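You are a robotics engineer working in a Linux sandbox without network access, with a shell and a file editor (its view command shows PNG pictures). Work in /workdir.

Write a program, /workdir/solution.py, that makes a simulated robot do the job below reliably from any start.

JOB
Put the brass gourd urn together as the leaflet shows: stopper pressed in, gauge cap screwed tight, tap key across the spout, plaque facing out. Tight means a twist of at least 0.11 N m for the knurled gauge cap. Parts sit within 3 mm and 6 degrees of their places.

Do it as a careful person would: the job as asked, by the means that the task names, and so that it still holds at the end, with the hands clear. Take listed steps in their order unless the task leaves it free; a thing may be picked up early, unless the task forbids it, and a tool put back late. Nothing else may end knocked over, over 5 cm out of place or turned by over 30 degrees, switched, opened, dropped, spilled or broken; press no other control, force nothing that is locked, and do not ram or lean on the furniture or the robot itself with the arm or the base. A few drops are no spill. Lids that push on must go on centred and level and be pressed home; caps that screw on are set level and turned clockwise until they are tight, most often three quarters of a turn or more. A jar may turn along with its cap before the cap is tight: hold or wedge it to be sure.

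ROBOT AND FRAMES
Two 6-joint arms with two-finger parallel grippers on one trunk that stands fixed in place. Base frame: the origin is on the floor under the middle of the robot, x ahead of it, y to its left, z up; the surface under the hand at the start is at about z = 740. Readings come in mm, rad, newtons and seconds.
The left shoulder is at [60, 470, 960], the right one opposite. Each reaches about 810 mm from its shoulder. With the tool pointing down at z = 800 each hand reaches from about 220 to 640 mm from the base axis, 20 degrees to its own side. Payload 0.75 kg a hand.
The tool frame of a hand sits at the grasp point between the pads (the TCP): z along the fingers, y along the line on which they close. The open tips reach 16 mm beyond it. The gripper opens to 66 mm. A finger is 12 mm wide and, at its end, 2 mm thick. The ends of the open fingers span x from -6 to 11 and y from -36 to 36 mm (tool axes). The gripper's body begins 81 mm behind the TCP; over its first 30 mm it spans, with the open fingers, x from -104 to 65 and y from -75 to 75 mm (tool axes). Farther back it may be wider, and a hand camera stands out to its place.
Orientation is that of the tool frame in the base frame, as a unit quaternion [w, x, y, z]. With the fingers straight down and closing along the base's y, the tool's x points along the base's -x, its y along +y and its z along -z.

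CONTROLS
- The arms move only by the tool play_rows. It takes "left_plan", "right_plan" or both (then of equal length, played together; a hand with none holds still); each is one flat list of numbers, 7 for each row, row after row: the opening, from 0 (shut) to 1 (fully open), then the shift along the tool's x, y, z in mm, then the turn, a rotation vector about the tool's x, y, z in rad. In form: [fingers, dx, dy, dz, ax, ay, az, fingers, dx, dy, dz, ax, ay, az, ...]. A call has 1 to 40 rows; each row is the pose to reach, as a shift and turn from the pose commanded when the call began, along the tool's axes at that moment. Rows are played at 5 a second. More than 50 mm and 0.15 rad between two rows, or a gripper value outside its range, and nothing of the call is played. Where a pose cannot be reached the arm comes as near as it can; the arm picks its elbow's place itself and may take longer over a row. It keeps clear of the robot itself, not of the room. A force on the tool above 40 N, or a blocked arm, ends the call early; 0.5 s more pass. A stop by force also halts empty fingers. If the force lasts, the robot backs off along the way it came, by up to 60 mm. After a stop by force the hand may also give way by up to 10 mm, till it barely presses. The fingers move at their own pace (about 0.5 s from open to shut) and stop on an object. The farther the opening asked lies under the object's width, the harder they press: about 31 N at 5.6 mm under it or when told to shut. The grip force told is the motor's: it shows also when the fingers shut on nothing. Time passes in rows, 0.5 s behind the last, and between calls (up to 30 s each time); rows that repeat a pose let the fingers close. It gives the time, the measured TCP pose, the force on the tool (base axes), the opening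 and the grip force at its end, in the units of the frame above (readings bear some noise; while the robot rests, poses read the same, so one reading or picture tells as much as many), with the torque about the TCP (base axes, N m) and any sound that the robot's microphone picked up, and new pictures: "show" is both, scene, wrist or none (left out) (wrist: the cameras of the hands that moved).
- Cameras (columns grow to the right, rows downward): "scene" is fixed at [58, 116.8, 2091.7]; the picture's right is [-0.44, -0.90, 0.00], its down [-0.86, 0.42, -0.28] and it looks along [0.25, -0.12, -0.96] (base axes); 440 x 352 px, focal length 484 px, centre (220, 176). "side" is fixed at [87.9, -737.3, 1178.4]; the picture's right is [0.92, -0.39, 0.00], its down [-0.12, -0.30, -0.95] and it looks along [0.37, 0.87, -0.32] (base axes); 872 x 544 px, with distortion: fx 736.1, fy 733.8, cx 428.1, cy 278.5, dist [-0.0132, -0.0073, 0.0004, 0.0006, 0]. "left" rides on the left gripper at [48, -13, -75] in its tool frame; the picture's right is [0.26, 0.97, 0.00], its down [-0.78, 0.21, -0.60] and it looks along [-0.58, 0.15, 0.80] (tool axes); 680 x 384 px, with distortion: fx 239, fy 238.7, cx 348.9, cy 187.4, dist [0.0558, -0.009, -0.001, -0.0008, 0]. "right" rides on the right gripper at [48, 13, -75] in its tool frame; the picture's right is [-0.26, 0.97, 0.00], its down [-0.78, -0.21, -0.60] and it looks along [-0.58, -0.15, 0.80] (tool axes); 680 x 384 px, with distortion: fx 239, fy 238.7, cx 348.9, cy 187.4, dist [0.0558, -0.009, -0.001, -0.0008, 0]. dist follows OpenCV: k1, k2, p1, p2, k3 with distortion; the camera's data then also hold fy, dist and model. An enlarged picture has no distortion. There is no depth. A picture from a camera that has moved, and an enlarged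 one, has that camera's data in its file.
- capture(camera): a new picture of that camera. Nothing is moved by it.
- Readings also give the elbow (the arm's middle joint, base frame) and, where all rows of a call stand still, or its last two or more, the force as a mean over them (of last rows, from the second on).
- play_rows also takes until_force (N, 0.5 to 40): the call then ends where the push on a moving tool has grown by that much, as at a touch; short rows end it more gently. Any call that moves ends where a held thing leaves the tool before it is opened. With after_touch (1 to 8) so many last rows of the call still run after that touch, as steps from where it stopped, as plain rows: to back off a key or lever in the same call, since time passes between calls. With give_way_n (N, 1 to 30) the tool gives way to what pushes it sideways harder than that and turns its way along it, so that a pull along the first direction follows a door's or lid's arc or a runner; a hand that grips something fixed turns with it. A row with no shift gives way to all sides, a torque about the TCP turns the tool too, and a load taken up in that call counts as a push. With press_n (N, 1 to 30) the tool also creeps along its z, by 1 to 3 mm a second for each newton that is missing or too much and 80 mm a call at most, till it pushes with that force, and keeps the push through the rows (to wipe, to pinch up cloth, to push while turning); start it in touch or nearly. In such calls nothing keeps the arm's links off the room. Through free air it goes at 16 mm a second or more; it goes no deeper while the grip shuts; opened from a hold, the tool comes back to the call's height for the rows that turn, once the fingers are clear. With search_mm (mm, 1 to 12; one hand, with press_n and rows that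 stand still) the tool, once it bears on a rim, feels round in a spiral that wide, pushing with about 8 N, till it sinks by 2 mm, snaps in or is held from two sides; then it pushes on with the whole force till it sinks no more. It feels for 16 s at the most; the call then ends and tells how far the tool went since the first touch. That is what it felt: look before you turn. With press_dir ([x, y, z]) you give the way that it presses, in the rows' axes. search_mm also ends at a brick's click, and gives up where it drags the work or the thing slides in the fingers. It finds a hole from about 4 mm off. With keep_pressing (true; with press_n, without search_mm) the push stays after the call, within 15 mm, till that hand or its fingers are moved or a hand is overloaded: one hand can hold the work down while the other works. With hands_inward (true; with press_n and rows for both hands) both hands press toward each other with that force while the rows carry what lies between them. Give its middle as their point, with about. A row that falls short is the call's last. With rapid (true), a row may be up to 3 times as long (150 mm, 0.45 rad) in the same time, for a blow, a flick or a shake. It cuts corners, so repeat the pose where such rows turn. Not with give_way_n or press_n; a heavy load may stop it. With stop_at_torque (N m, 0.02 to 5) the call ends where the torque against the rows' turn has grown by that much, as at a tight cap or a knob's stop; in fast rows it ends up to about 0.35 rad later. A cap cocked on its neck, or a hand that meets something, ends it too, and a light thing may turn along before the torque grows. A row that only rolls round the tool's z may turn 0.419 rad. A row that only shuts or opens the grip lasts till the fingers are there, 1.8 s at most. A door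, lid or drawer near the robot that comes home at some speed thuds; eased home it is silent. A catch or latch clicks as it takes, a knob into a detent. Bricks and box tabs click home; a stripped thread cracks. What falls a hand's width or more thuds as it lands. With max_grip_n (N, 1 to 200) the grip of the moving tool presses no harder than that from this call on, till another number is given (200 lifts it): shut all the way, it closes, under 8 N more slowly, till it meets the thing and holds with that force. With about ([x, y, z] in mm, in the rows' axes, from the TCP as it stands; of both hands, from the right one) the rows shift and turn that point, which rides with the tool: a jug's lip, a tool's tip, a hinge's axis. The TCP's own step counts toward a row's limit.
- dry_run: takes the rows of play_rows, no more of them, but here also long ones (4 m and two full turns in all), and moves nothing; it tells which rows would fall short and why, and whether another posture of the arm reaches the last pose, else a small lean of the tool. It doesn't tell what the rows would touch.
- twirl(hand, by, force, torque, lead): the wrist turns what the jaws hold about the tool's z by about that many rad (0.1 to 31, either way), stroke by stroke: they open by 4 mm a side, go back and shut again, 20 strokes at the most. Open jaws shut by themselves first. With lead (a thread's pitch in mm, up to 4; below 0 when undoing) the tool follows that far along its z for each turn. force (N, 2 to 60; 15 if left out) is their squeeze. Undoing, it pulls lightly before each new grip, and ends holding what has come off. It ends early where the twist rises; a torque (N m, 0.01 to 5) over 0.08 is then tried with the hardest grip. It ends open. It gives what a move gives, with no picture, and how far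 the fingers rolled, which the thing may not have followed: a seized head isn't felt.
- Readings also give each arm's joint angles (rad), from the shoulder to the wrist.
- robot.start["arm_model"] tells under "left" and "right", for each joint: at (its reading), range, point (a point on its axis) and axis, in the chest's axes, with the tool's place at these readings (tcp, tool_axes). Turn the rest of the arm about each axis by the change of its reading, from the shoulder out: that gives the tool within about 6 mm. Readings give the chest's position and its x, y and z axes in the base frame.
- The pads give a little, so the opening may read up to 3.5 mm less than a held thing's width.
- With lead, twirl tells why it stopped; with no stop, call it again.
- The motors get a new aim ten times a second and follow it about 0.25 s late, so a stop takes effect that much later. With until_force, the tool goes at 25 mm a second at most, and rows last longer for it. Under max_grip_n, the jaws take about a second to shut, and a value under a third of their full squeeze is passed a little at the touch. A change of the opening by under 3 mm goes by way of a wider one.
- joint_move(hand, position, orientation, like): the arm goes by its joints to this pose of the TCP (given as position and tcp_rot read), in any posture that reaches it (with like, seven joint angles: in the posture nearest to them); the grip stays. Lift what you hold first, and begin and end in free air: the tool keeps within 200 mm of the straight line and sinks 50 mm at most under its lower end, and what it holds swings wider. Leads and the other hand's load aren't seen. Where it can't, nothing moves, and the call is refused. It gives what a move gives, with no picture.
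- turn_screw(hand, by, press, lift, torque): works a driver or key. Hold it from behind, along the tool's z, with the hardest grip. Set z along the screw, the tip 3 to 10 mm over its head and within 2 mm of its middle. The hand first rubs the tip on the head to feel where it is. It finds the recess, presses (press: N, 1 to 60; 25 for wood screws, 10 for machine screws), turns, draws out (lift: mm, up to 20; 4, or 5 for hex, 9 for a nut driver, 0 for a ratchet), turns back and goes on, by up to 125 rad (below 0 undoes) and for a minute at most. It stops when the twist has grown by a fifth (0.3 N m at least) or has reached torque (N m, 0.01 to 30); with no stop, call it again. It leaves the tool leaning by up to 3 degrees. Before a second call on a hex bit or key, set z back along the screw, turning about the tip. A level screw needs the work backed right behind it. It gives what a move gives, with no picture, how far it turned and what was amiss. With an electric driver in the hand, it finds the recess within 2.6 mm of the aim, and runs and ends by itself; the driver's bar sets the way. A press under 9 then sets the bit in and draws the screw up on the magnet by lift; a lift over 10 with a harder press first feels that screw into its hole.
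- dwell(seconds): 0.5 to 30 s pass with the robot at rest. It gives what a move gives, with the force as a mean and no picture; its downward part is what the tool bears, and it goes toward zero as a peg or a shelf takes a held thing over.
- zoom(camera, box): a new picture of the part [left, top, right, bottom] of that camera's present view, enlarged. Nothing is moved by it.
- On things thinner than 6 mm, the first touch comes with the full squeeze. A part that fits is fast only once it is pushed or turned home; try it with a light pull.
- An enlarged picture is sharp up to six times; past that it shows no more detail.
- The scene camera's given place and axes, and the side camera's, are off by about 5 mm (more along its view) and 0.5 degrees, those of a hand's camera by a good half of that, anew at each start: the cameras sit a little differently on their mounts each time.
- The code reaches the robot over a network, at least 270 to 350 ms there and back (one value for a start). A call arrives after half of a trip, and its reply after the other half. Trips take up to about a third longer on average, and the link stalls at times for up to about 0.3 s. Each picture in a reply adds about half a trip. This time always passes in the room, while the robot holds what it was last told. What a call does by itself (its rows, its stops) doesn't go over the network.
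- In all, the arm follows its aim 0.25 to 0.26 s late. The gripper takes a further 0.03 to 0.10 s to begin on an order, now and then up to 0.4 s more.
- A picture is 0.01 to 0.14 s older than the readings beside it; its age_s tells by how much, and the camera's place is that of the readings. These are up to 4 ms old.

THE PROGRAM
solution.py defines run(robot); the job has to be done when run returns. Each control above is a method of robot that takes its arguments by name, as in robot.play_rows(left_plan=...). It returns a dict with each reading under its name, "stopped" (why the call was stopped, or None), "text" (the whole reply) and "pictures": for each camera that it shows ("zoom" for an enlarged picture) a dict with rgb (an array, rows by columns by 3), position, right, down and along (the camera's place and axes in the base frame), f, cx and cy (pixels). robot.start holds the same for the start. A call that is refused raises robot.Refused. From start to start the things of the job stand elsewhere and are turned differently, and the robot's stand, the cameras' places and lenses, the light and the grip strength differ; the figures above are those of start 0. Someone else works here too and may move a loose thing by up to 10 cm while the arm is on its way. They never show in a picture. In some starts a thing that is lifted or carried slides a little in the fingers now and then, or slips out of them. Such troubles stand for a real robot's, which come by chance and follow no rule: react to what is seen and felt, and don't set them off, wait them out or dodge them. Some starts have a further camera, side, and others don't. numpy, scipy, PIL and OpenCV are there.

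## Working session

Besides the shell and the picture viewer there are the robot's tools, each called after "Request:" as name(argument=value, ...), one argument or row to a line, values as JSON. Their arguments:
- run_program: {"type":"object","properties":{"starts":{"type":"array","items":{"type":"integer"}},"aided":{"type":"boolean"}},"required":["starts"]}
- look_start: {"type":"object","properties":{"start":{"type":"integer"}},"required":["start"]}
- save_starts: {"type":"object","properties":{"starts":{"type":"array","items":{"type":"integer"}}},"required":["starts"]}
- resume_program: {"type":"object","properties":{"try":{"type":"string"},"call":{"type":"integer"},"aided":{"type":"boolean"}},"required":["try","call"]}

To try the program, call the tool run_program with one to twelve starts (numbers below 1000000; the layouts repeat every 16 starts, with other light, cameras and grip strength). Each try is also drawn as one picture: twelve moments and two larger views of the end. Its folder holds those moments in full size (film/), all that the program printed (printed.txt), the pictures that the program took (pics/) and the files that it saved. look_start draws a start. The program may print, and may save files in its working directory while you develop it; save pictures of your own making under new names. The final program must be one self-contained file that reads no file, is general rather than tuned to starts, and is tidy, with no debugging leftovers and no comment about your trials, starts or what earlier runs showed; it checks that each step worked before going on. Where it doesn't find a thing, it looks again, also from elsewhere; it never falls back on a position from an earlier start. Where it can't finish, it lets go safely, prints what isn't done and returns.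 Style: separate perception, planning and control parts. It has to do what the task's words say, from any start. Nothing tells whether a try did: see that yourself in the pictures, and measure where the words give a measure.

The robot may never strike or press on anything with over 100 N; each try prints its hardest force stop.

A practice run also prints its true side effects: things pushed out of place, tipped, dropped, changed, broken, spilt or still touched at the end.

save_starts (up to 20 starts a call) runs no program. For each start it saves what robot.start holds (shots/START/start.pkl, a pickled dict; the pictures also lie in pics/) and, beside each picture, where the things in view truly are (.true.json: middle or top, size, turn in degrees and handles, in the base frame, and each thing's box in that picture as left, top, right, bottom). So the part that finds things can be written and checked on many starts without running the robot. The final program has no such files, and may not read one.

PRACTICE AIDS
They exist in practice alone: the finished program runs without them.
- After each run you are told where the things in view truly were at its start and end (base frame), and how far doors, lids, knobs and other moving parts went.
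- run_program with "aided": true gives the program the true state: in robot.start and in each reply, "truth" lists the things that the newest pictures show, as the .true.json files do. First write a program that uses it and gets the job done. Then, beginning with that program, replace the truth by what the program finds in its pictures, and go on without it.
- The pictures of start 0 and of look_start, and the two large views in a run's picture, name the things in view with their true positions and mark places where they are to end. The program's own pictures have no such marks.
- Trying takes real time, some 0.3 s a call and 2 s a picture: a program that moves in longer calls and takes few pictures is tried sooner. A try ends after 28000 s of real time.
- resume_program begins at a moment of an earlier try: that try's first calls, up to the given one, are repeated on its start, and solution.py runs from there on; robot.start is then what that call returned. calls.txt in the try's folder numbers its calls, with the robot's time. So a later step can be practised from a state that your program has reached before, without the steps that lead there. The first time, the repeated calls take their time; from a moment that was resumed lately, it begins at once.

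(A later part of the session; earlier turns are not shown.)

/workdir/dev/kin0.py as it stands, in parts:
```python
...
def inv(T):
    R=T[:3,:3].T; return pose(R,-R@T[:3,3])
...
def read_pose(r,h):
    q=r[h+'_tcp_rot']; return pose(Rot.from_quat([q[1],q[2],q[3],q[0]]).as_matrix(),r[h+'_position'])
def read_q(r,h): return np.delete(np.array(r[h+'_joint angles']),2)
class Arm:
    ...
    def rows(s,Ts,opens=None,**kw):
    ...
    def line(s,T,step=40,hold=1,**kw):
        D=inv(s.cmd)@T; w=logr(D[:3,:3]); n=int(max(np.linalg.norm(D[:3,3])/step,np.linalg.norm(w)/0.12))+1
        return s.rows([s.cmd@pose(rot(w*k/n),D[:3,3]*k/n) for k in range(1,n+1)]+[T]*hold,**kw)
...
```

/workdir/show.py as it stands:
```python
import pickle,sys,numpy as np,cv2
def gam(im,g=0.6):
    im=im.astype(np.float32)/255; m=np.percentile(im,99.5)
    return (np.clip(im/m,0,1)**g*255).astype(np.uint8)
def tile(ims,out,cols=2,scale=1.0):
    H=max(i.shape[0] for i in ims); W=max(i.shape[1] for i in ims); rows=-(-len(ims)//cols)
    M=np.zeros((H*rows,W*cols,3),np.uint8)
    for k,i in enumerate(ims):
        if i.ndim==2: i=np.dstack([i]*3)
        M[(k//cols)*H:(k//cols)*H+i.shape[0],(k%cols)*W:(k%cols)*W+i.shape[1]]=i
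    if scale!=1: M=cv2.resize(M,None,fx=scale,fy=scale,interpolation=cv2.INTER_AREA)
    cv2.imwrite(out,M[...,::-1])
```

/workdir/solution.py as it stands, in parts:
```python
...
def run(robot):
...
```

View /tmp/m.png

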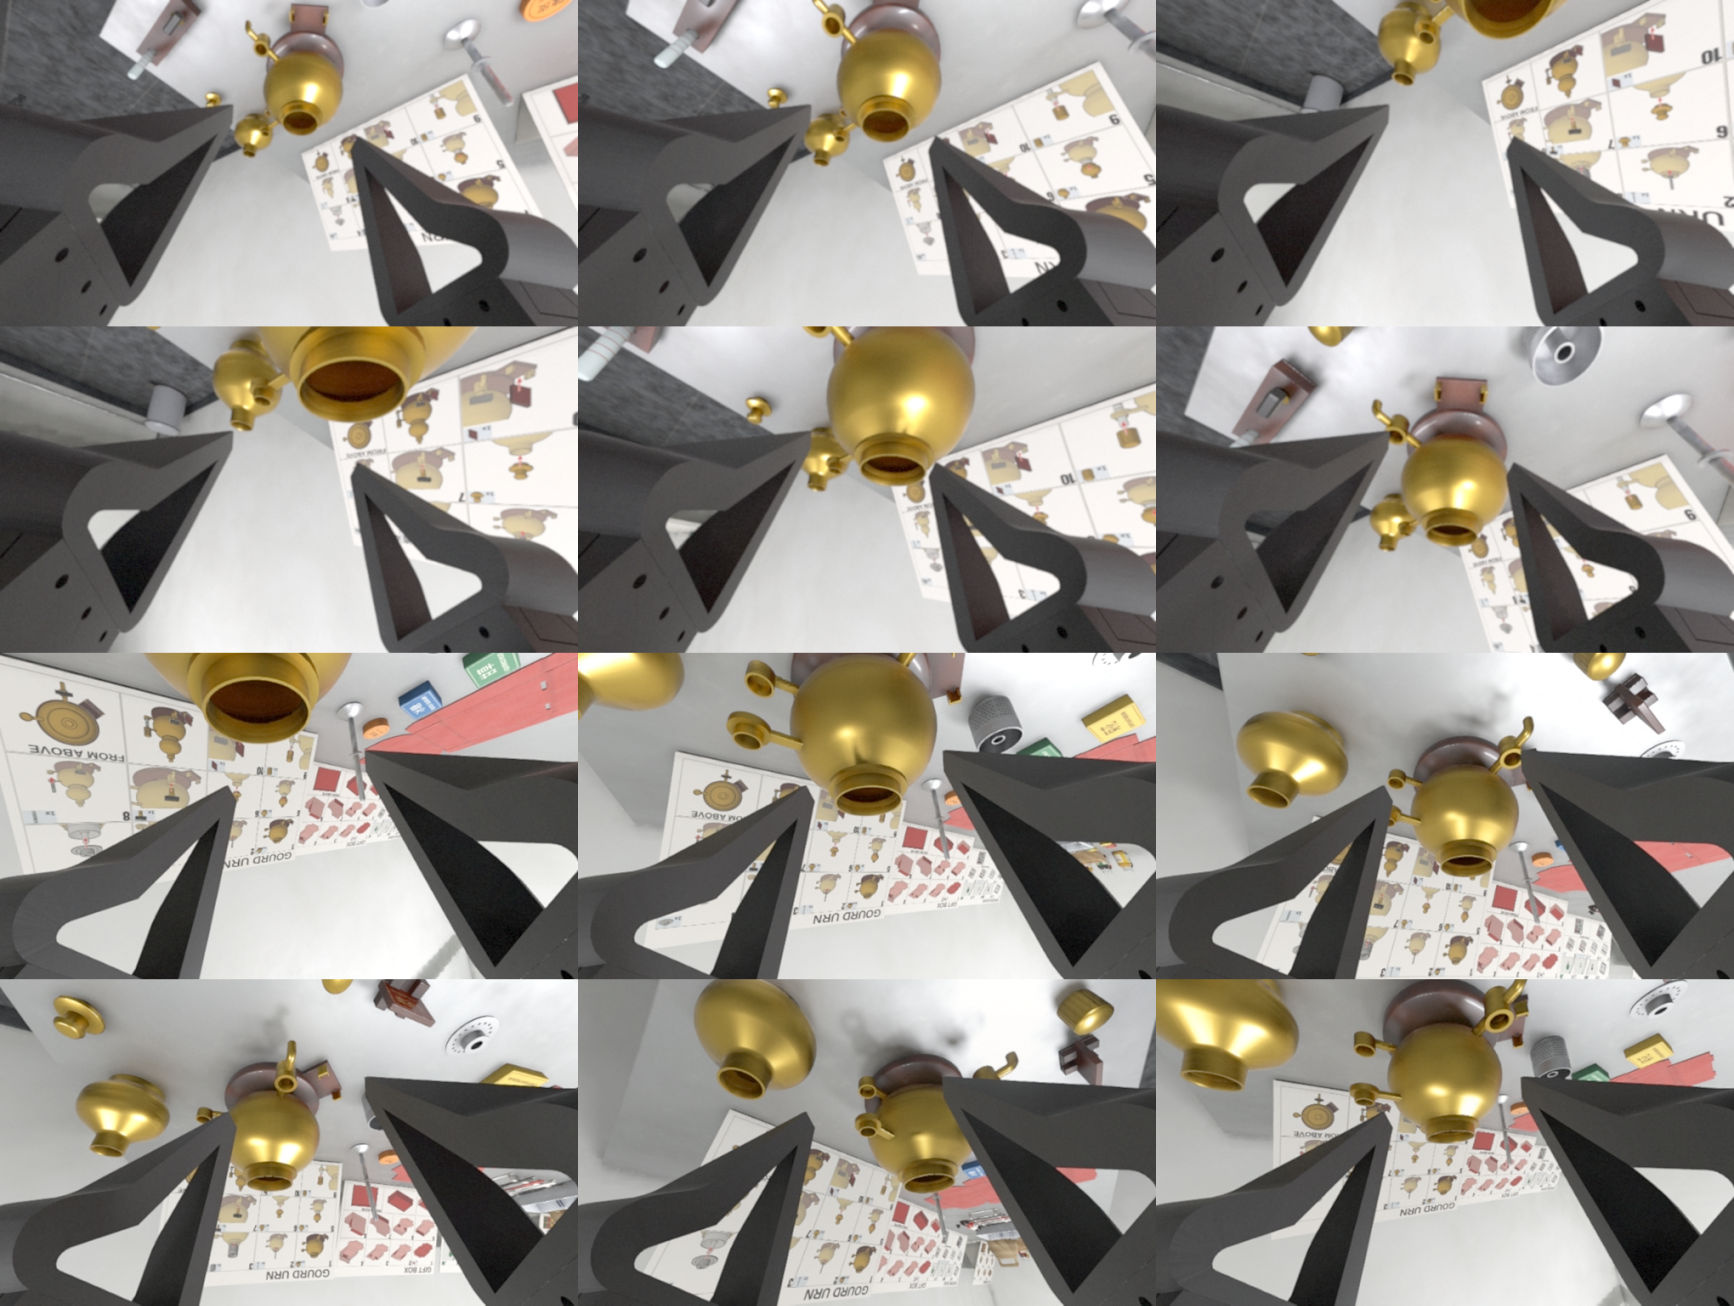

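View /tmp/m2.png

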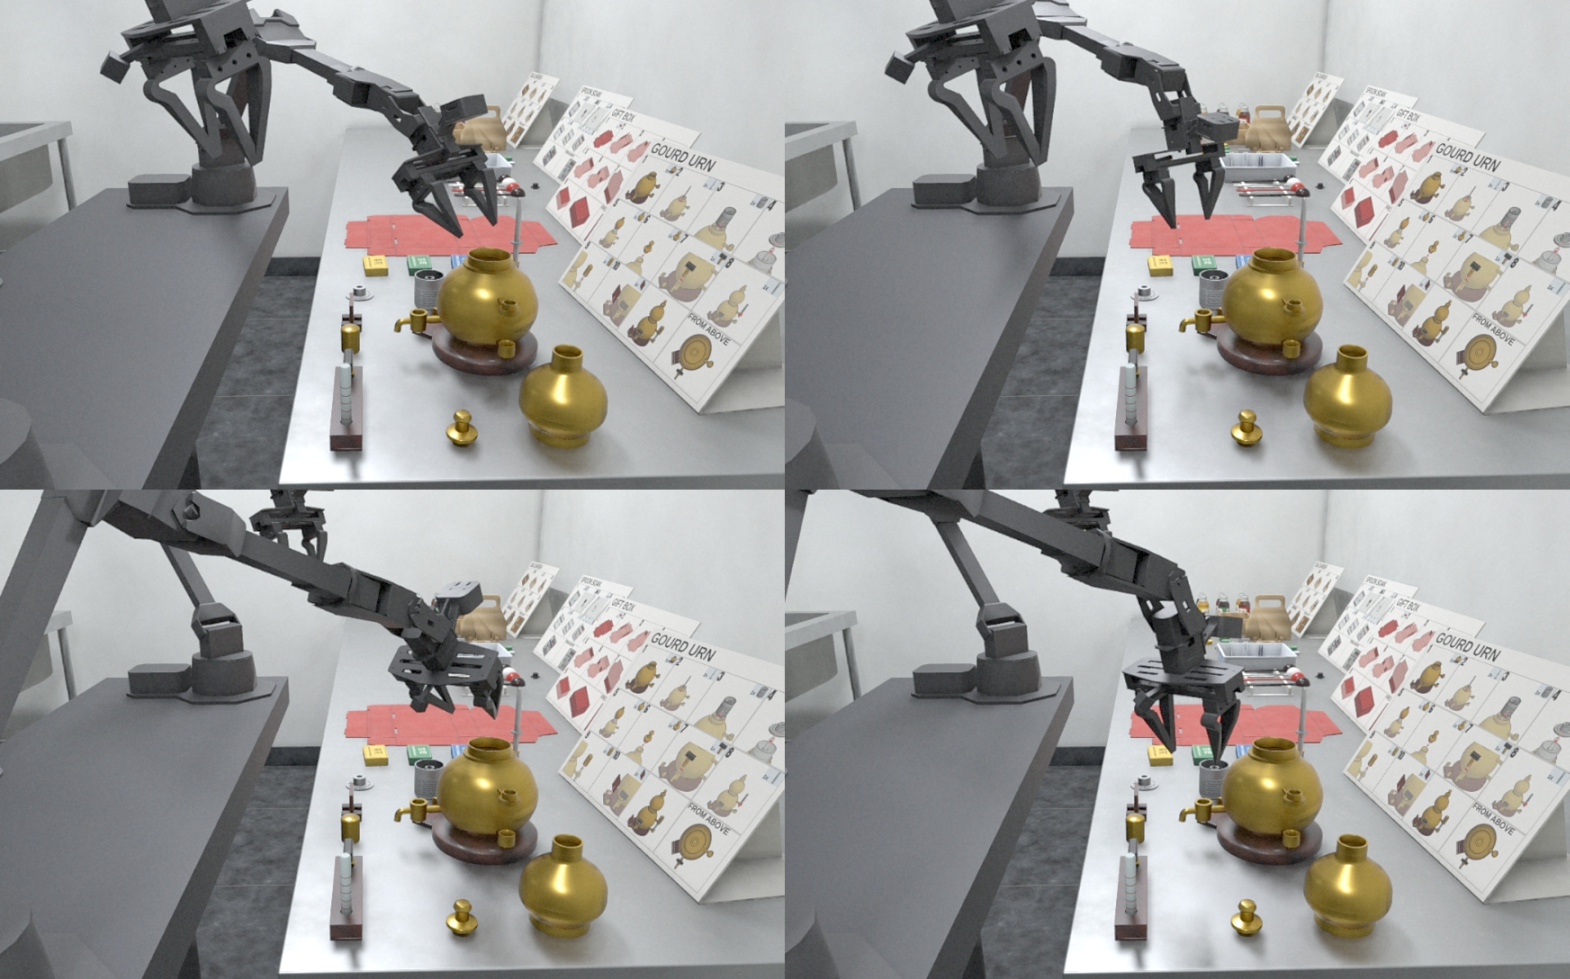

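```bash
cd /workdir; cp show.py dev/; cat > dev/rect.py <<'EOF'
from show import *
def rect(c,O,ex,xr,zr,res,grid=10,ez=(0,0,1)):
    xs=np.arange(xr[0],xr[1],res); zs=np.arange(zr[1],zr[0],-res)
    X,Z=np.meshgrid(xs,zs); P=np.array(O)+X[...,None]*np.array(ex)+Z[...,None]*np.array(ez)
    d=P-c['position']; z=d@c['along']
    u=c['cx']+c['f']*(d@c['right'])/z-.5; v=c['cy']+c['f']*(d@c['down'])/z-.5
    im=cv2.remap(gam(c['rgb']),u.astype(np.float32),v.astype(np.float32),cv2.INTER_CUBIC)
    ov=im.copy()
    for x in range(int(np.ceil(xr[0]/grid))*grid,int(xr[1]),grid):
        k=int(round((x-xr[0])/res)); cv2.line(ov,(k,0),(k,im.shape[0]),(0,0,255) if x else (255,0,0),1); cv2.putText(im,str(x),(k+1,im.shape[0]-3),0,0.35,(255,0,0),1)
    for zz in range(int(np.ceil(zr[0]/grid))*grid,int(zr[1]),grid):
        k=int(round((zr[1]-zz)/res)); cv2.line(ov,(0,k),(im.shape[1],k),(0,0,255),1); cv2.putText(im,str(zz),(1,k-2),0,0.35,(255,0,0),1)
    return cv2.addWeighted(im,0.75,ov,0.25,0)
def perp(c,O):
    d=np.array(O)-c['position']; d[2]=0; d/=np.linalg.norm(d); return np.array([d[1],-d[0],0])
EOF
python3 - <<'EOF'
import sys; sys.path.insert(0,'dev')
from rect import *
G={s:pickle.load(open(f'runs/005_start{s}/geo.pkl','rb')) for s in (3,6,14,5)}
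def O(s,n):
    t=[v for k,v in G[s][1].items() if k.split()[-1]==n][0]; return np.array([*t['centre'][:2],740.]),np.radians(t['yaw'])
o,a=O(5,'urn'); c=G[5][0]['urn']; ex=np.array([np.cos(a-np.pi/2),np.sin(a-np.pi/2),0])
i1=rect(c,o,ex,(-90,145),(-20,170),0.27)
o,a=O(3,'urn'); c=G[3][0]['urn']
i2=rect(c,o,perp(c,o),(-90,145),(-20,170),0.27)
st=pickle.load(open('shots/0/start.pkl','rb'))
import json
c=json.load(open('runs/002_start0/pics/009_zoom.json')); c={k:np.array(v) for k,v in c.items()}; c['rgb']=cv2.imread('runs/002_start0/pics/009_zoom.png')[...,::-1]
a=np.radians(176); i3=rect(c,[478,39,740],[np.cos(a),np.sin(a),0],(-90,145),(-20,170),0.27)
o,a=O(14,'dome'); c=G[14][0]['dome']; i4=rect(c,o,perp(c,o),(-70,70),(-15,120),0.19)
tile([i1,i2,i3,i4],'/tmp/m.png',2)
ims=[]
for s,n,xr,zr,res,g in ((14,'stopper',30,(-10,50),.12,5),(14,'cap',30,(-10,50),.12,5),(6,'disc',35,(-20,40),.14,5),(6,'basket',40,(-15,70),.17,5),(14,'key',30,(0,60),.12,5),(14,'tube',50,(10,110),.2,10)):
    o,a=O(s,n); c=G[s][0][n]; ims.append(rect(c,o,perp(c,o),(-xr,xr),zr,res,g))
tile(ims,'/tmp/m2.png',3)
o,a=O(6,'stem'); c=G[6][0]['stem']; tile([rect(c,o,perp(c,o),(-35,35),(-15,180),.2,10)],'/tmp/m3.png',1)
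EOF
```

```text
(no output)
```

View /tmp/m.png

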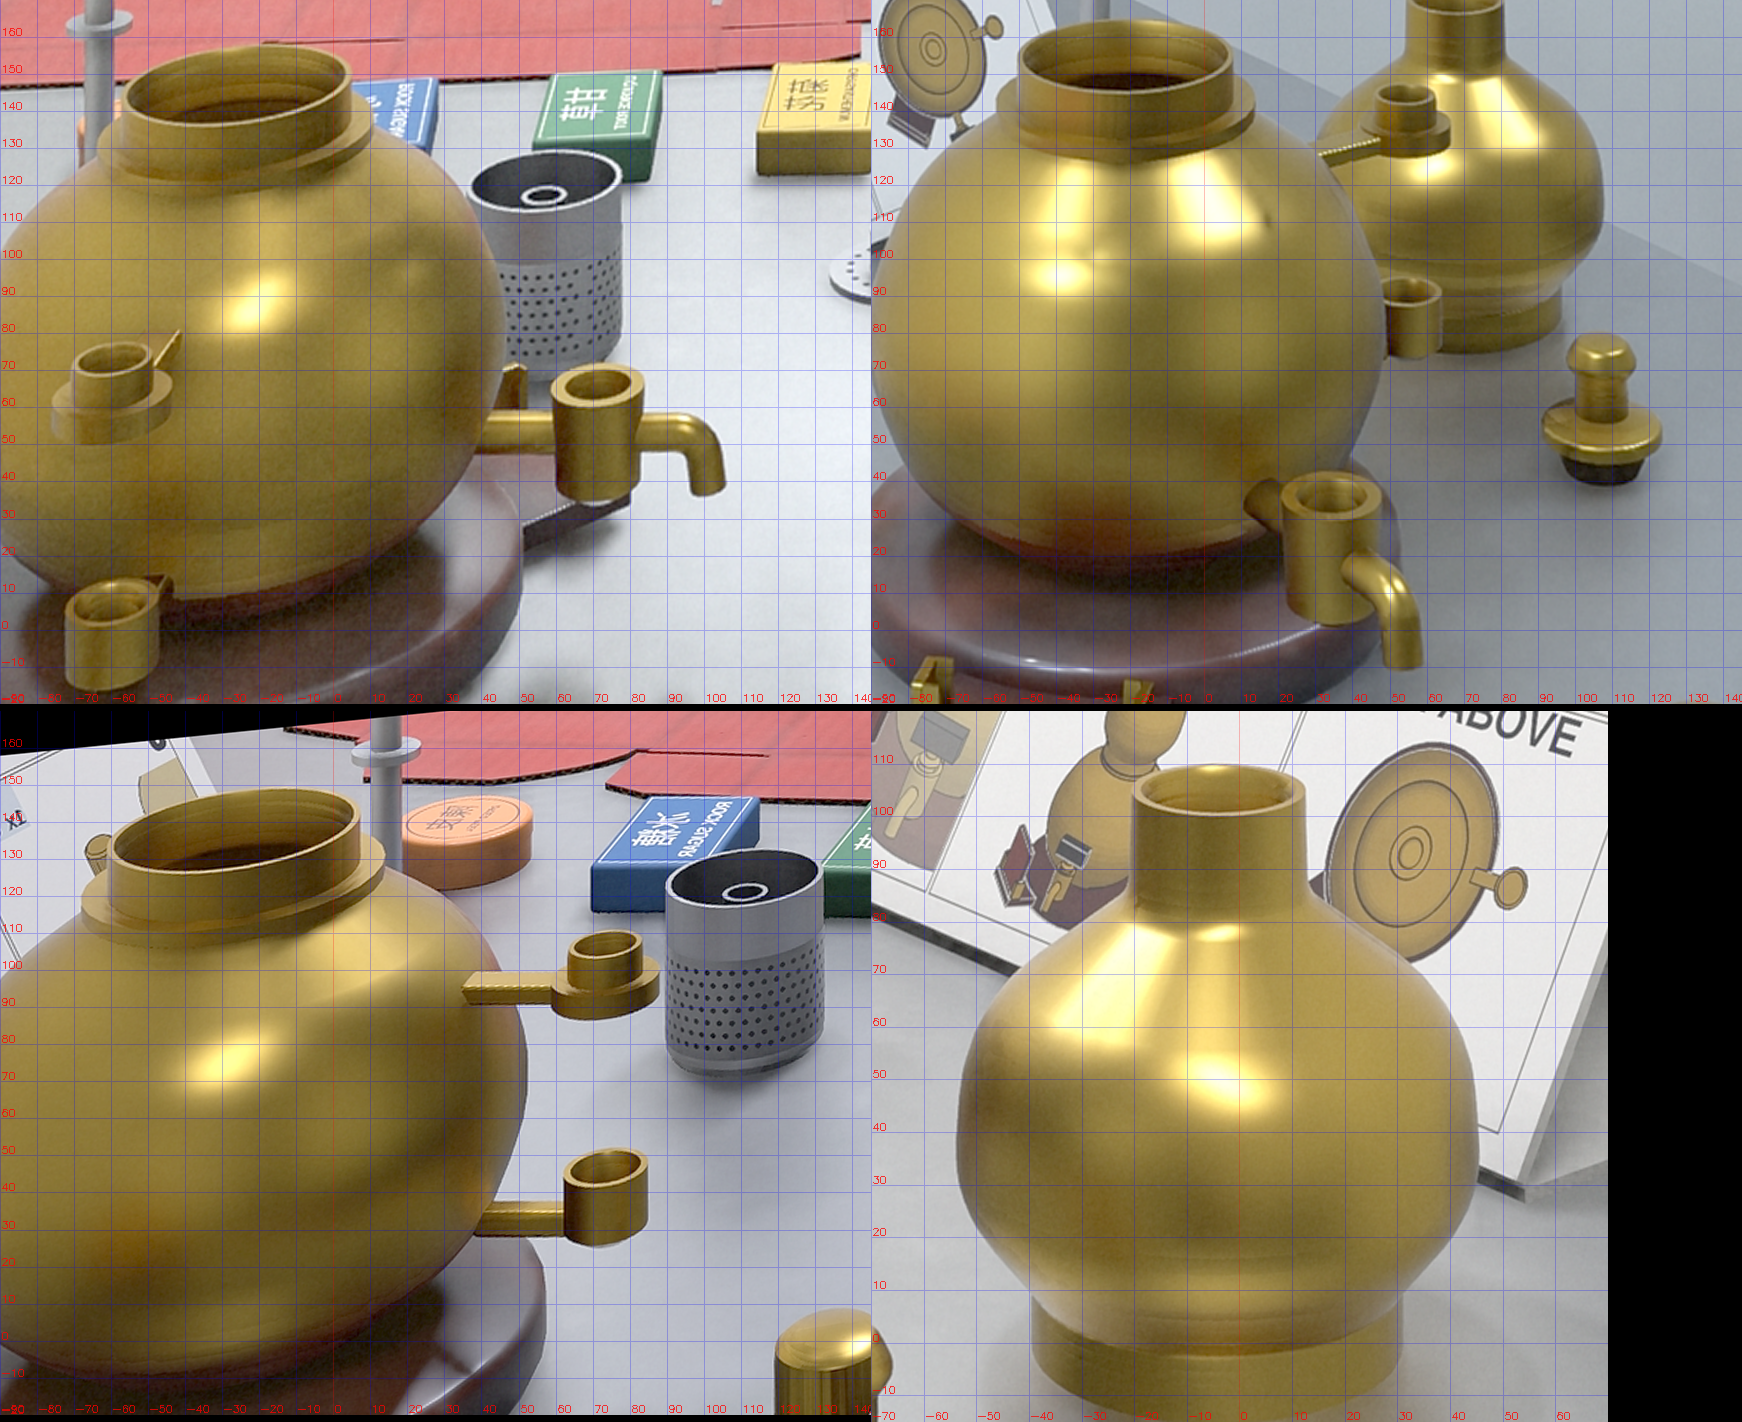

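View /tmp/m2.png

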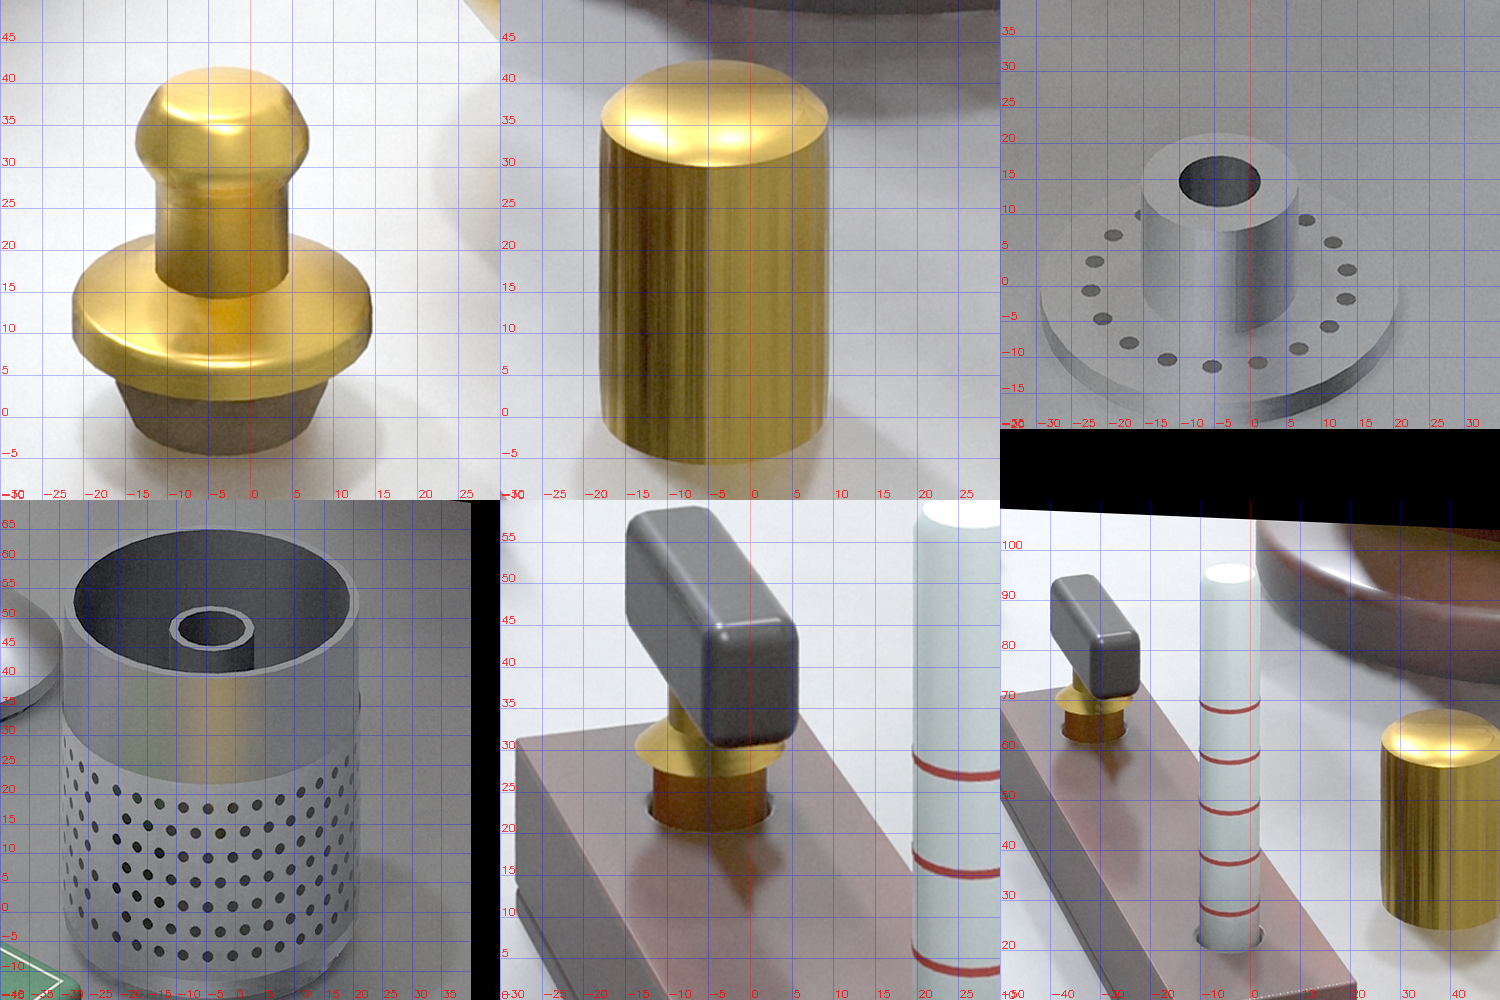

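View /tmp/m3.png

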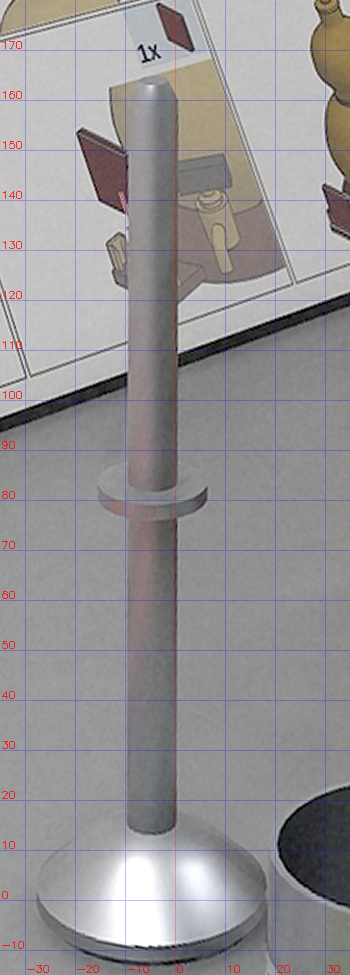

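```bash
mkdir -p /workdir/src; cd /workdir/src; cat > a_geometry.py <<'EOF'
"""Assembles the brass gourd urn with two arms, guided by their cameras."""
import itertools

import cv2
import numpy as np
from scipy.spatial import ConvexHull

# ======================================================================
# Geometry: poses are 4 x 4 matrices, lengths mm, angles rad
# ======================================================================

UP = np.array([0.0, 0.0, 1.0])
DEG = np.pi / 180


def unit(v):
    v = np.asarray(v, float)
    return v / np.maximum(np.linalg.norm(v, axis=-1, keepdims=True), 1e-12)


def rot(vector):
    return cv2.Rodrigues(np.asarray(vector, float))[0]


def rot_vector(R):
    w = 0.5 * np.array([R[2, 1] - R[1, 2], R[0, 2] - R[2, 0], R[1, 0] - R[0, 1]])
    sine, cosine = np.linalg.norm(w), 0.5 * (np.trace(R) - 1)
    if cosine < -0.99:
        return cv2.Rodrigues(np.ascontiguousarray(R))[0].ravel()
    return w if sine < 1e-9 else w * np.arctan2(sine, cosine) / sine


def rot_x(a):
    c, s = np.cos(a), np.sin(a)
    return np.array([[1, 0, 0], [0, c, -s], [0, s, c]])


def rot_y(a):
    c, s = np.cos(a), np.sin(a)
    return np.array([[c, 0, s], [0, 1, 0], [-s, 0, c]])


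def rot_z(a):
    c, s = np.cos(a), np.sin(a)
    return np.array([[c, -s, 0], [s, c, 0], [0, 0, 1]])


def pose(R=None, p=(0, 0, 0)):
    T = np.eye(4)
    if R is not None:
        T[:3, :3] = R
    T[:3, 3] = p
    return T


def shift(x, y, z):
    return pose(None, (x, y, z))


def inverse(T):
    return pose(T[:3, :3].T, -T[:3, :3].T @ T[:3, 3])


def apply(T, points):
    return np.asarray(points, float) @ T[:3, :3].T + T[:3, 3]


def from_six(v):
    return pose(rot(v[3:]), v[:3])


def to_six(T):
    return np.concatenate([T[:3, 3], rot_vector(T[:3, :3])])


def wrap(angle, period=2 * np.pi):
    return (angle + period / 2) % period - period / 2


def heading(T):
    return np.arctan2(T[1, 0], T[0, 0])


def lean(T):
    """Angle between a pose's z axis and the vertical."""
    return np.arccos(np.clip(T[2, 2], -1, 1))


def spread(counts):
    """For items with these sample counts: each sample's item and its fraction along it."""
    item = np.repeat(np.arange(len(counts)), counts)
    first = np.repeat(np.cumsum(counts) - counts, counts)
    return item, (np.arange(len(item)) - first + 0.5) / counts[item]


class Lathe:
    """Solid of revolution. The profile (r, z) runs counter-clockwise; `soft` vertices draw
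    no crease, `marks` are vertices that carry a printed line."""

    def __init__(self, profile, frame=None, paint="brass", soft=(), marks=()):
        self.frame = np.eye(4) if frame is None else frame
        self.paint = paint
        self.start = np.array(profile, float)
        self.run = np.roll(self.start, -1, 0) - self.start
        self.length = np.linalg.norm(self.run, axis=1)
        self.normal = np.column_stack([self.run[:, 1], -self.run[:, 0]]) / self.length[:, None]
        before = np.roll(self.normal, 1, 0)
        self.turn = np.arctan2(before[:, 0] * self.normal[:, 1] - before[:, 1] * self.normal[:, 0],
                               np.sum(before * self.normal, 1))
        self.bisector = unit(before + self.normal)
        self.crease = np.abs(self.turn) > 55 * DEG
        self.crease[list(soft)] = False
        self.crease[list(marks)] = True
        low, high = self.start[:, 1].min(), self.start[:, 1].max()
        self.centre = apply(self.frame, (0, 0, (low + high) / 2))
        self.radius = np.hypot(self.start[:, 0], self.start[:, 1] - (low + high) / 2).max()

    def place(self, index, along, azimuth):
        r, z = (self.start[index] + self.run[index] * along[:, None]).T
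        return apply(self.frame, np.column_stack([r * np.cos(azimuth), r * np.sin(azimuth), z]))

    def pick(self, eye, step):
        """Chooses samples on the creases and the outline as seen from `eye`."""
        eye = apply(inverse(self.frame), eye)
        distance, bearing = np.hypot(eye[0], eye[1]), np.arctan2(eye[1], eye[0])
        (r, z), (nr, nz) = self.start.T, self.normal.T
        level = nr * r + nz * (z - eye[2])
        ring, part = spread(np.where(r > 0, np.maximum(2 * np.pi * r / step, 8), 0).astype(int))
        across = distance * np.cos(2 * np.pi * part)
        front, front_before = nr[ring] * across > level[ring], nr[ring - 1] * across > level[ring - 1]
        rim = (front != front_before) & (self.turn[ring] > 0)
        keep = rim | (front & front_before & self.crease[ring])
        grazed = (nr > 1e-3) & (np.abs(level) < nr * distance)
        side, along = spread(np.where(grazed, np.round(self.length / step), 0).astype(int))
        offset = np.arccos(np.clip(level[side] / (nr[side] * distance), -1, 1))
        where = (np.concatenate([ring[keep], side, side]),
                 np.concatenate([np.zeros(keep.sum()), along, along]),
                 bearing + np.concatenate([2 * np.pi * part[keep], offset, -offset]))
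        return where, np.concatenate([rim[keep], np.ones(2 * len(side), bool)])

    def directions(self, index, along, azimuth):
        """Tangents and outward normals of the samples."""
        c, s, on_ring = np.cos(azimuth), np.sin(azimuth), (along == 0)[:, None]
        dr, dz = (self.run[index] / self.length[index, None]).T
        nr, nz = np.where(on_ring, self.bisector[index], self.normal[index]).T
        tangent = np.where(on_ring, np.column_stack([-s, c, 0 * c]), np.column_stack([dr * c, dr * s, dz]))
        return tangent @ self.frame[:3, :3].T, np.column_stack([nr * c, nr * s, nz]) @ self.frame[:3, :3].T

    def first_hit(self, eye, points):
        """Where each ray from the eye (0) through its point (1) first meets the solid."""
        back = inverse(self.frame)
        eye = apply(back, eye)
        ray = apply(back, points) - eye
        (r, z), (nr, nz) = self.start.T, self.normal.T
        level, dz = nr * r + nz * (z - eye[2]), ray[:, 2:]
        a = nr ** 2 * np.sum(ray[:, :2] ** 2, 1)[:, None] - (nz * dz) ** 2
        b = nr ** 2 * (ray[:, :2] @ eye[:2])[:, None] + level * nz * dz
        c = nr ** 2 * (eye[:2] @ eye[:2]) - level ** 2
        square = np.where(np.abs(nr) < 1e-6, 0, b * b - a * c)
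        best = np.full(len(ray), np.inf)
        for sign in (-1, 1):
            t = (-b + sign * np.sqrt(np.abs(square))) / np.where(np.abs(a) < 1e-12, 1e-12, a)
            hit_r = np.hypot(eye[0] + t * ray[:, :1], eye[1] + t * ray[:, 1:2]) - r
            hit_z = eye[2] + t * dz - z
            along = (hit_r * self.run[:, 0] + hit_z * self.run[:, 1]) / self.length ** 2
            good = (square >= 0) & (t > 0) & (along >= 0) & (along <= 1) & (np.abs(hit_r * nr + hit_z * nz) < 0.01)
            best = np.minimum(best, np.where(good, t, np.inf).min(1))
        return best


class Block:
    """Convex solid, the hull of the given corners."""

    def __init__(self, corners, frame=None, paint="brass"):
        self.corners = np.array(corners, float) if frame is None else apply(frame, corners)
        self.paint = paint
        hull = ConvexHull(self.corners)
        self.planes = hull.equations
        edges = [(*np.delete(hull.simplices[f], k), f, g)
                 for f, row in enumerate(hull.neighbors) for k, g in enumerate(row)
                 if f < g and self.planes[f, :3] @ self.planes[g, :3] < 0.9999]
        self.a, self.b, self.f, self.g = np.array(edges).T
        self.length = np.linalg.norm(self.corners[self.a] - self.corners[self.b], axis=1)
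        self.crease = np.sum(self.planes[self.f, :3] * self.planes[self.g, :3], 1) < 0.5
        self.centre = (self.corners.min(0) + self.corners.max(0)) / 2
        self.radius = np.linalg.norm(self.corners - self.centre, axis=1).max()

    def place(self, index, along):
        return self.corners[self.a[index]] * (1 - along[:, None]) + self.corners[self.b[index]] * along[:, None]

    def pick(self, eye, step):
        front = self.planes[:, :3] @ eye + self.planes[:, 3] > 0
        rim = front[self.f] != front[self.g]
        shown = (rim | (front[self.f] & self.crease)) & (self.length > 2)
        index, along = spread(np.where(shown, np.round(self.length / step), 0).astype(int))
        return (index, along), rim[index]

    def directions(self, index, along):
        return (unit(self.corners[self.b[index]] - self.corners[self.a[index]]),
                unit(self.planes[self.f[index], :3] + self.planes[self.g[index], :3]))

    def first_hit(self, eye, points):
        height = self.planes[:, :3] @ eye + self.planes[:, 3]
        rate = (points - eye) @ self.planes[:, :3].T
        t = -height / np.where(np.abs(rate) < 1e-9, 1e-9, rate)
        enter, leave = np.where(rate < -1e-9, t, 0).max(1), np.where(rate >= -1e-9, t, np.inf).min(1)
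        return np.where((enter < leave) & (enter > 0), enter, np.inf)


def box(xs, ys, zs, frame=None, paint="brass", rounded=0.0):
    corners = np.array(list(itertools.product(xs, ys, zs)), float)
    if rounded:
        out = np.sign(corners - corners.mean(0))
        ways = unit([w for w in itertools.product((0, 1), repeat=3) if any(w)])
        corners = np.concatenate([corners + rounded * out * (w - 1) for w in ways])
    return Block(corners, frame, paint)


def first_hits(solids, eye, points):
    """Per ray from the eye through a point: the nearest hit (1 is the point) and the solid's number."""
    ray = points - eye
    way = unit(ray)
    best, which = np.full(len(points), np.inf), np.full(len(points), -1)
    for number, solid in enumerate(solids):
        to_centre = solid.centre - eye
        near = np.flatnonzero(to_centre @ to_centre - (way @ to_centre) ** 2 < solid.radius ** 2)
        if len(near):
            t = solid.first_hit(eye, points[near])
            closer = t < best[near]
            best[near[closer]], which[near[closer]] = t[closer], number
    return best, which
EOF
cd ../dev; cat > mfit.py <<'EOF'
# dev: bundle adjustment of model dimensions
import sys; sys.path.insert(0,'/workdir/src'); sys.path.insert(0,'/workdir/dev')
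from a_geometry import *
from show import *
import json
def camT(c): 
    R=np.column_stack([c['right'],c['down'],c['along']]); u,_,vt=np.linalg.svd(R); return pose(u@vt,c['position'])
class V:
    def __init__(s,c):
        s.rgb=c['rgb']; s.f=float(c['f']); s.c=np.array([c['cx'],c['cy']],float)-.5; s.T0=camT(c)
        if 'dist' in c:
            K=np.array([[c['f'],0,s.c[0]],[0,c['fy'],s.c[1]],[0,0,1]]); K2=K.copy(); K2[1,1]=c['f']
            s.rgb=cv2.undistort(s.rgb,K,np.array(c['dist']),None,K2)
        s.h,s.w=s.rgb.shape[:2]
        lab=cv2.cvtColor(s.rgb.astype(np.float32)/255,cv2.COLOR_RGB2Lab)
        s.im=cv2.GaussianBlur(lab,(0,0),0.8)
    def proj(s,P): return P[:,:2]/P[:,2:]*s.f+s.c
def samples(v,solids,Tcb,step=6,occ=()):
    eye=inverse(Tcb)[:3,3]; out=[]
    for k,so in enumerate(solids):
        z=max(apply(Tcb,so.centre)[2],40); where,rim=so.pick(eye,step*z/v.f)
        P=so.place(*where); t,n=so.directions(*where); Pc=apply(Tcb,P); uv=v.proj(Pc)
        ok=(Pc[:,2]>20)&(uv[:,0]>4)&(uv[:,0]<v.w-5)&(uv[:,1]>4)&(uv[:,1]<v.h-5)
        if ok.any():
            i=np.flatnonzero(ok); hit,_=first_hits(solids,eye,P[i]+0.25*n[i]); ok[i[hit<0.9995]]=False
            for so2,T2 in occ:
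                i=np.flatnonzero(ok); B=inverse(T2)@Tcb; hit,_=first_hits(so2,inverse(T2)[:3,3],apply(B,P[i])); ok[i[hit<1]]=False
        if not ok.any(): continue
        d=unit(v.proj(apply(Tcb,P[ok]+0.1*t[ok]))-uv[ok]); nn=np.column_stack([d[:,1],-d[:,0]])
        out.append(dict(k=k,where=[w[ok] for w in where],P=P[ok],uv=uv[ok],n=nn,rim=rim[ok]))
    return out
def cands(v,uv,n,R,K=3):
    s=np.arange(-R-2,R+3,1.0); t=np.column_stack([-n[:,1],n[:,0]]); pr=0
    for o in (-2,-1,0,1,2):
        X=(uv+o*t)[:,None]+s[None,:,None]*n[:,None]; X=X.astype(np.float32)
        pr=pr+cv2.remap(v.im,X[...,0],X[...,1],cv2.INTER_LINEAR,borderMode=cv2.BORDER_REPLICATE)/5
    g=np.linalg.norm(pr[:,2:]-pr[:,:-2],axis=2)/2; a,b,c=g[:,:-2],g[:,1:-1],g[:,2:]
    pk=np.where((b>a)&(b>=c),b,0); off=s[2:-2]+0.5*(a-c)/np.minimum(a-2*b+c,-1e-6)
    i=np.argsort(-pk,1)[:,:K]; return np.take_along_axis(off,i,1),np.take_along_axis(pk,i,1)
def assign(off,st,res,sig):
    w=np.clip((st-0.35)/2.0,0,1)**0.7*(st/np.maximum(st.max(1,keepdims=True),1e-6))**0.3*np.exp(-0.5*((off-res[:,None])/sig)**2)
    j=w.argmax(1); r=np.arange(len(j)); return off[r,j]-res,w[r,j]
def coarse(v,S,R):
    uv=np.concatenate([s['uv'] for s in S]); n=np.concatenate([s['n'] for s in S])
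    sc=max(1,R/20); im=cv2.GaussianBlur(v.im,(0,0),0.7*sc)
    gx=cv2.Sobel(im,-1,1,0)/8*sc; gy=cv2.Sobel(im,-1,0,1)/8*sc
    o=np.arange(-R,R+1,sc); O=np.stack(np.meshgrid(o,o),-1).reshape(-1,2)
    X=(uv[:,None]+O[None]).astype(np.float32); ax=cv2.remap(gx,X[...,0],X[...,1],1); ay=cv2.remap(gy,X[...,0],X[...,1],1)
    gn=((ax*n[:,0,None,None]+ay*n[:,1,None,None])**2).sum(2); gg=(ax**2+ay**2).sum(2)
    sco=((gn/(gg+1e-6))**3*gg/(gg+2.0)).mean(0); return O[sco.argmax()]
def overlay(v,S,col=(255,0,0),im=None,z=1):
    im=cv2.resize(gam(v.rgb),None,fx=z,fy=z,interpolation=cv2.INTER_CUBIC) if im is None else im
    for s in S:
        for p in s['uv']: cv2.circle(im,tuple(np.round(((p+.5)*z-.5)*16).astype(int)),12,col,-1,cv2.LINE_AA,4)
    return im
def bundle(build,par,free,obs,sched,sdp=None,occ=lambda o:(),verbose=True):
    """obs: dicts with v (V), g (group id -> shared pose Tcb in G), prior: G0"""
    names=list(free); G={}
    for o in obs: G.setdefault(o['g'],o)
    gi={g:i for i,g in enumerate(G)}; p0=dict(par)
    for (R,sig,fitp) in sched:
        sol=build(par); pert=[build({**par,n:par[n]+0.02}) for n in names] if fitp else []
        N=len(pert)+6*len(G); rows=[]
        for o in obs:
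            v=o['v']; T=G[o['g']]['T']; S=samples(v,sol,T,occ=occ(o)); o['S']=S
            if not S: continue
            uv=np.concatenate([s['uv'] for s in S]); n=np.concatenate([s['n'] for s in S]); P=np.concatenate([s['P'] for s in S]); Pc=apply(T,P)
            off,st=cands(v,uv,n,R)
            g=np.column_stack([n,-np.sum(n*Pc[:,:2],1)/Pc[:,2]])*v.f/Pc[:,2:]; gb=g@T[:3,:3]
            J=np.zeros((len(P),N)); k=len(pert)+6*gi[o['g']]; J[:,k:k+3]=gb; J[:,k+3:k+6]=np.cross(P,gb)
            for j,ps in enumerate(pert):
                Q=np.concatenate([ps[s['k']].place(*s['where']) if isinstance(ps[s['k']],Lathe) else ps[s['k']].corners[sol[s['k']].a[s['where'][0]]]*(1-s['where'][1][:,None])+ps[s['k']].corners[sol[s['k']].b[s['where'][0]]]*s['where'][1][:,None] for s in S])
                J[:,j]=np.sum((Q-P)/0.02*gb,1)
            rows.append((J,off,st,o))
        H0=np.zeros((N,N)); b0=np.zeros(N)
        for j in range(len(pert)):
            w=1/(sdp or {}).get(names[j],2.0)**2; H0[j,j]=w; b0[j]=w*(p0[names[j]]-par[names[j]])
        for g,o in G.items():
            k=len(pert)+6*gi[g]; sd=np.array(o['sd']); e=to_six(inverse(o['T'])@o['T0']); H0[k:k+6,k:k+6]+=np.diag(1/sd**2); b0[k:k+6]+=e/sd**2
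        x=np.zeros(N)
        for sg in np.geomspace(max(R/2,sig),sig,6):
            H=H0.copy(); b=b0.copy()
            for J,off,st,o in rows:
                r,w=assign(off,st,J@x,sg); o['w']=w; o['r']=r; w=w/max(sg,1.5)**2; H+=J.T@(J*w[:,None]); b+=J.T@(w*(r+J@x))
            x=np.linalg.solve(H,b)
        for j in range(len(pert)): par[names[j]]+=x[j]
        for g,o in G.items(): k=len(pert)+6*gi[g]; o['T']=o['T']@from_six(x[k:k+6])
    C=np.linalg.inv(H)
    for g,o in G.items(): k=len(pert)+6*gi[g]; o['C']=C[k:k+6,k:k+6]
    if verbose:
        if pert: print(', '.join(f"{n}={par[n]:.2f}"+(f"(±{C[j,j]**.5:.1f})" if C[j,j]>0.02 else '') for j,n in enumerate(names)))
        print('support',[round(float(np.mean(o['w']>0.3)),2) if 'w' in o else None for o in obs])
    return par
def align(o,sol,R=60,occ=()):
    v=o['v']; S=samples(v,sol,o['T'],occ=occ,step=8)
    if not S: return
    d=coarse(v,S,R); uv=np.concatenate([s['uv'] for s in S]).mean(0)
    a=unit([*(uv-v.c),v.f]); b=unit([*(uv+d-v.c),v.f]); o['T']=pose(rot(np.cross(a,b)))@o['T']
EOF
cat > fit_urn.py <<'EOF'
from mfit import *
from kin0 import read_pose
ZB=[30,36,44,52,60,70,80,90,100,108,116,122,128]
par=dict(pr=78,ph=20,pc=2,nr=30.5,ni=28.5,nz=148,lr=36.5,lz=137,lz0=133,tx=96,tr=12.2,ti=9,tz=70.5,tz0=43.5,pz=58,pipr=5,sx=125.5,sr=4.7,sz=42.5,
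 gx=99.5,gr=10,gi=8,gz=117,fr=14.5,fz=108,fz0=103,cr=11,ci=9,cz=57.5,cz0=41,aw=4,az0=102,az1=107,bz0=40,bz1=45)
for z in ZB: par[f'b{z}']=70*np.sqrt(1-((z-78)/60)**2)
fingers=[Block([(x,s*y,z) for x,y,z in [(-9,30,19),(14,30,19),(-9,40,19),(14,40,19),(-28,30,-70),(30,30,-70),(-28,68,-70),(30,68,-70),(-24,66,-45),(26,66,-45)]]) for s in (1,-1)]
def build(p):
    g=type('o',(),p)
    body=[(0,g.ph),(34,g.ph)]+[(p[f'b{z}'],z) for z in ZB]+[(g.lr-2,g.lz0-1),(0,g.lz0-1)]
    G=shift(g.gx,0,0); Tt=shift(0,-g.tx,0); H=pose(rot_x(np.pi/2),(0,0,g.pz))
    return [Lathe([(0,0),(g.pr,0),(g.pr,g.ph-g.pc),(g.pr-g.pc,g.ph),(0,g.ph)]),Lathe(body,soft=[1,len(body)-2]),
      Lathe([(g.ni,125),(g.lr,125),(g.lr,g.lz),(g.nr,g.lz),(g.nr,g.nz),(g.ni,g.nz)],soft=[0,1]),
      Lathe([(0,g.tz0),(g.tr,g.tz0),(g.tr,g.tz),(g.ti,g.tz),(7.5,g.tz-3),(7.5,g.tz0+2),(0,g.tz0+2)],Tt,marks=[3],soft=[5]),
      Lathe([(0,55),(g.pipr,55),(g.pipr,g.tx-g.tr+1),(0,g.tx-g.tr+1)],H,soft=[1,2]),
      Lathe([(0,g.tx+g.tr-1),(g.sr,g.tx+g.tr-1),(g.sr,g.sx-8),(0,g.sx-8)],H,soft=[1,2]),
      Lathe([(0,g.sz),(g.sr,g.sz),(g.sr,g.pz-7),(0,g.pz-7)],shift(0,-g.sx,0),soft=[2]),
      Lathe([(7,g.fz0),(g.fr,g.fz0),(g.fr,g.fz),(g.gr,g.fz),(g.gr,g.gz),(g.gi,g.gz),(7,g.gz-2)],G,marks=[5]),
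      Lathe([(0,g.cz0),(g.cr,g.cz0),(g.cr,g.cz),(g.ci,g.cz),(7,g.cz-3),(7,g.cz0+2),(0,g.cz0+2)],G,marks=[3],soft=[5]),
      box((55,g.gx-g.fr+1),(-g.aw,g.aw),(g.az0,g.az1)),box((50,g.gx-g.cr+1),(-g.aw,g.aw),(g.bz0,g.bz1))]
def urnT(t,off=(27,-26)):
    R=rot_z(np.radians(t['yaw'])); return pose(R,np.array([*t['centre'][:2],740])-R@[*off,0])
def mk(c,g,W,sd,tool=None):
    v=V(c); T=inverse(v.T0)@W; return dict(v=v,g=g,T=T.copy(),T0=T.copy(),sd=sd,W=W,tool=tool)
def load():
    obs=[]
    for s in (3,6,14,5):
        P,T=pickle.load(open(f'../runs/005_start{s}/geo.pkl','rb')); W=urnT(T['brass gourd urn'])
        for n in ('urn','tap','gauge','holder','neck'): obs.append(mk(P[n],f's{s}',W,[10,10,10,.01,.01,.01]))
    log,T=pickle.load(open('../runs/006_start5/log.pkl','rb')); W=urnT(T['urn']); k=0
    for l in log:
        if l[0]=='move': last=l; k+=1
        elif l[2] in('full','zoom'):
            o=mk(l[3],f'h{k}',W,[30,30,30,.1,.1,.1],read_pose(last[3],l[1])); o['mv']=last; o['kind']=l[2]; obs.append(o)
    return obs
occ=lambda o:[(fingers,inverse(o['v'].T0)@o['tool'])] if o['tool'] is not None else []
if __name__=='__main__':
    obs=load(); seen=set(); sol=build(par)
    for o in obs:
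        if o['g'] not in seen: seen.add(o['g']); align(o,sol,50,occ(o))
    first=[o for o in obs if o.get('kind')=='full']+obs[0:20:5]
    bundle(build,par,[],first,[(12,3,0),(8,2,0),(6,1.5,0)],occ=occ)
    tile([overlay(o['v'],o['S']) for o in [first[i] for i in (0,3,4,5,15,17)]],'/tmp/m.png',2)
    pickle.dump({o['g']:o['T'] for o in first},open('urnposes.pkl','wb'))
EOF
time python3 fit_urn.py
```

```text
support [0.8, 0.81, 0.69, 0.52, 0.69, 0.48, 0.72, 0.74, 0.58, 0.81, 0.81, 0.86, 0.77, 0.92, 0.97, 0.62, 0.8, 0.8, 0.67, 0.71, 0.89, 0.85, 0.62, 0.71, 0.7, 0.61]
real	0m2.602s
user	0m2.812s
sys	0m0.495s
```

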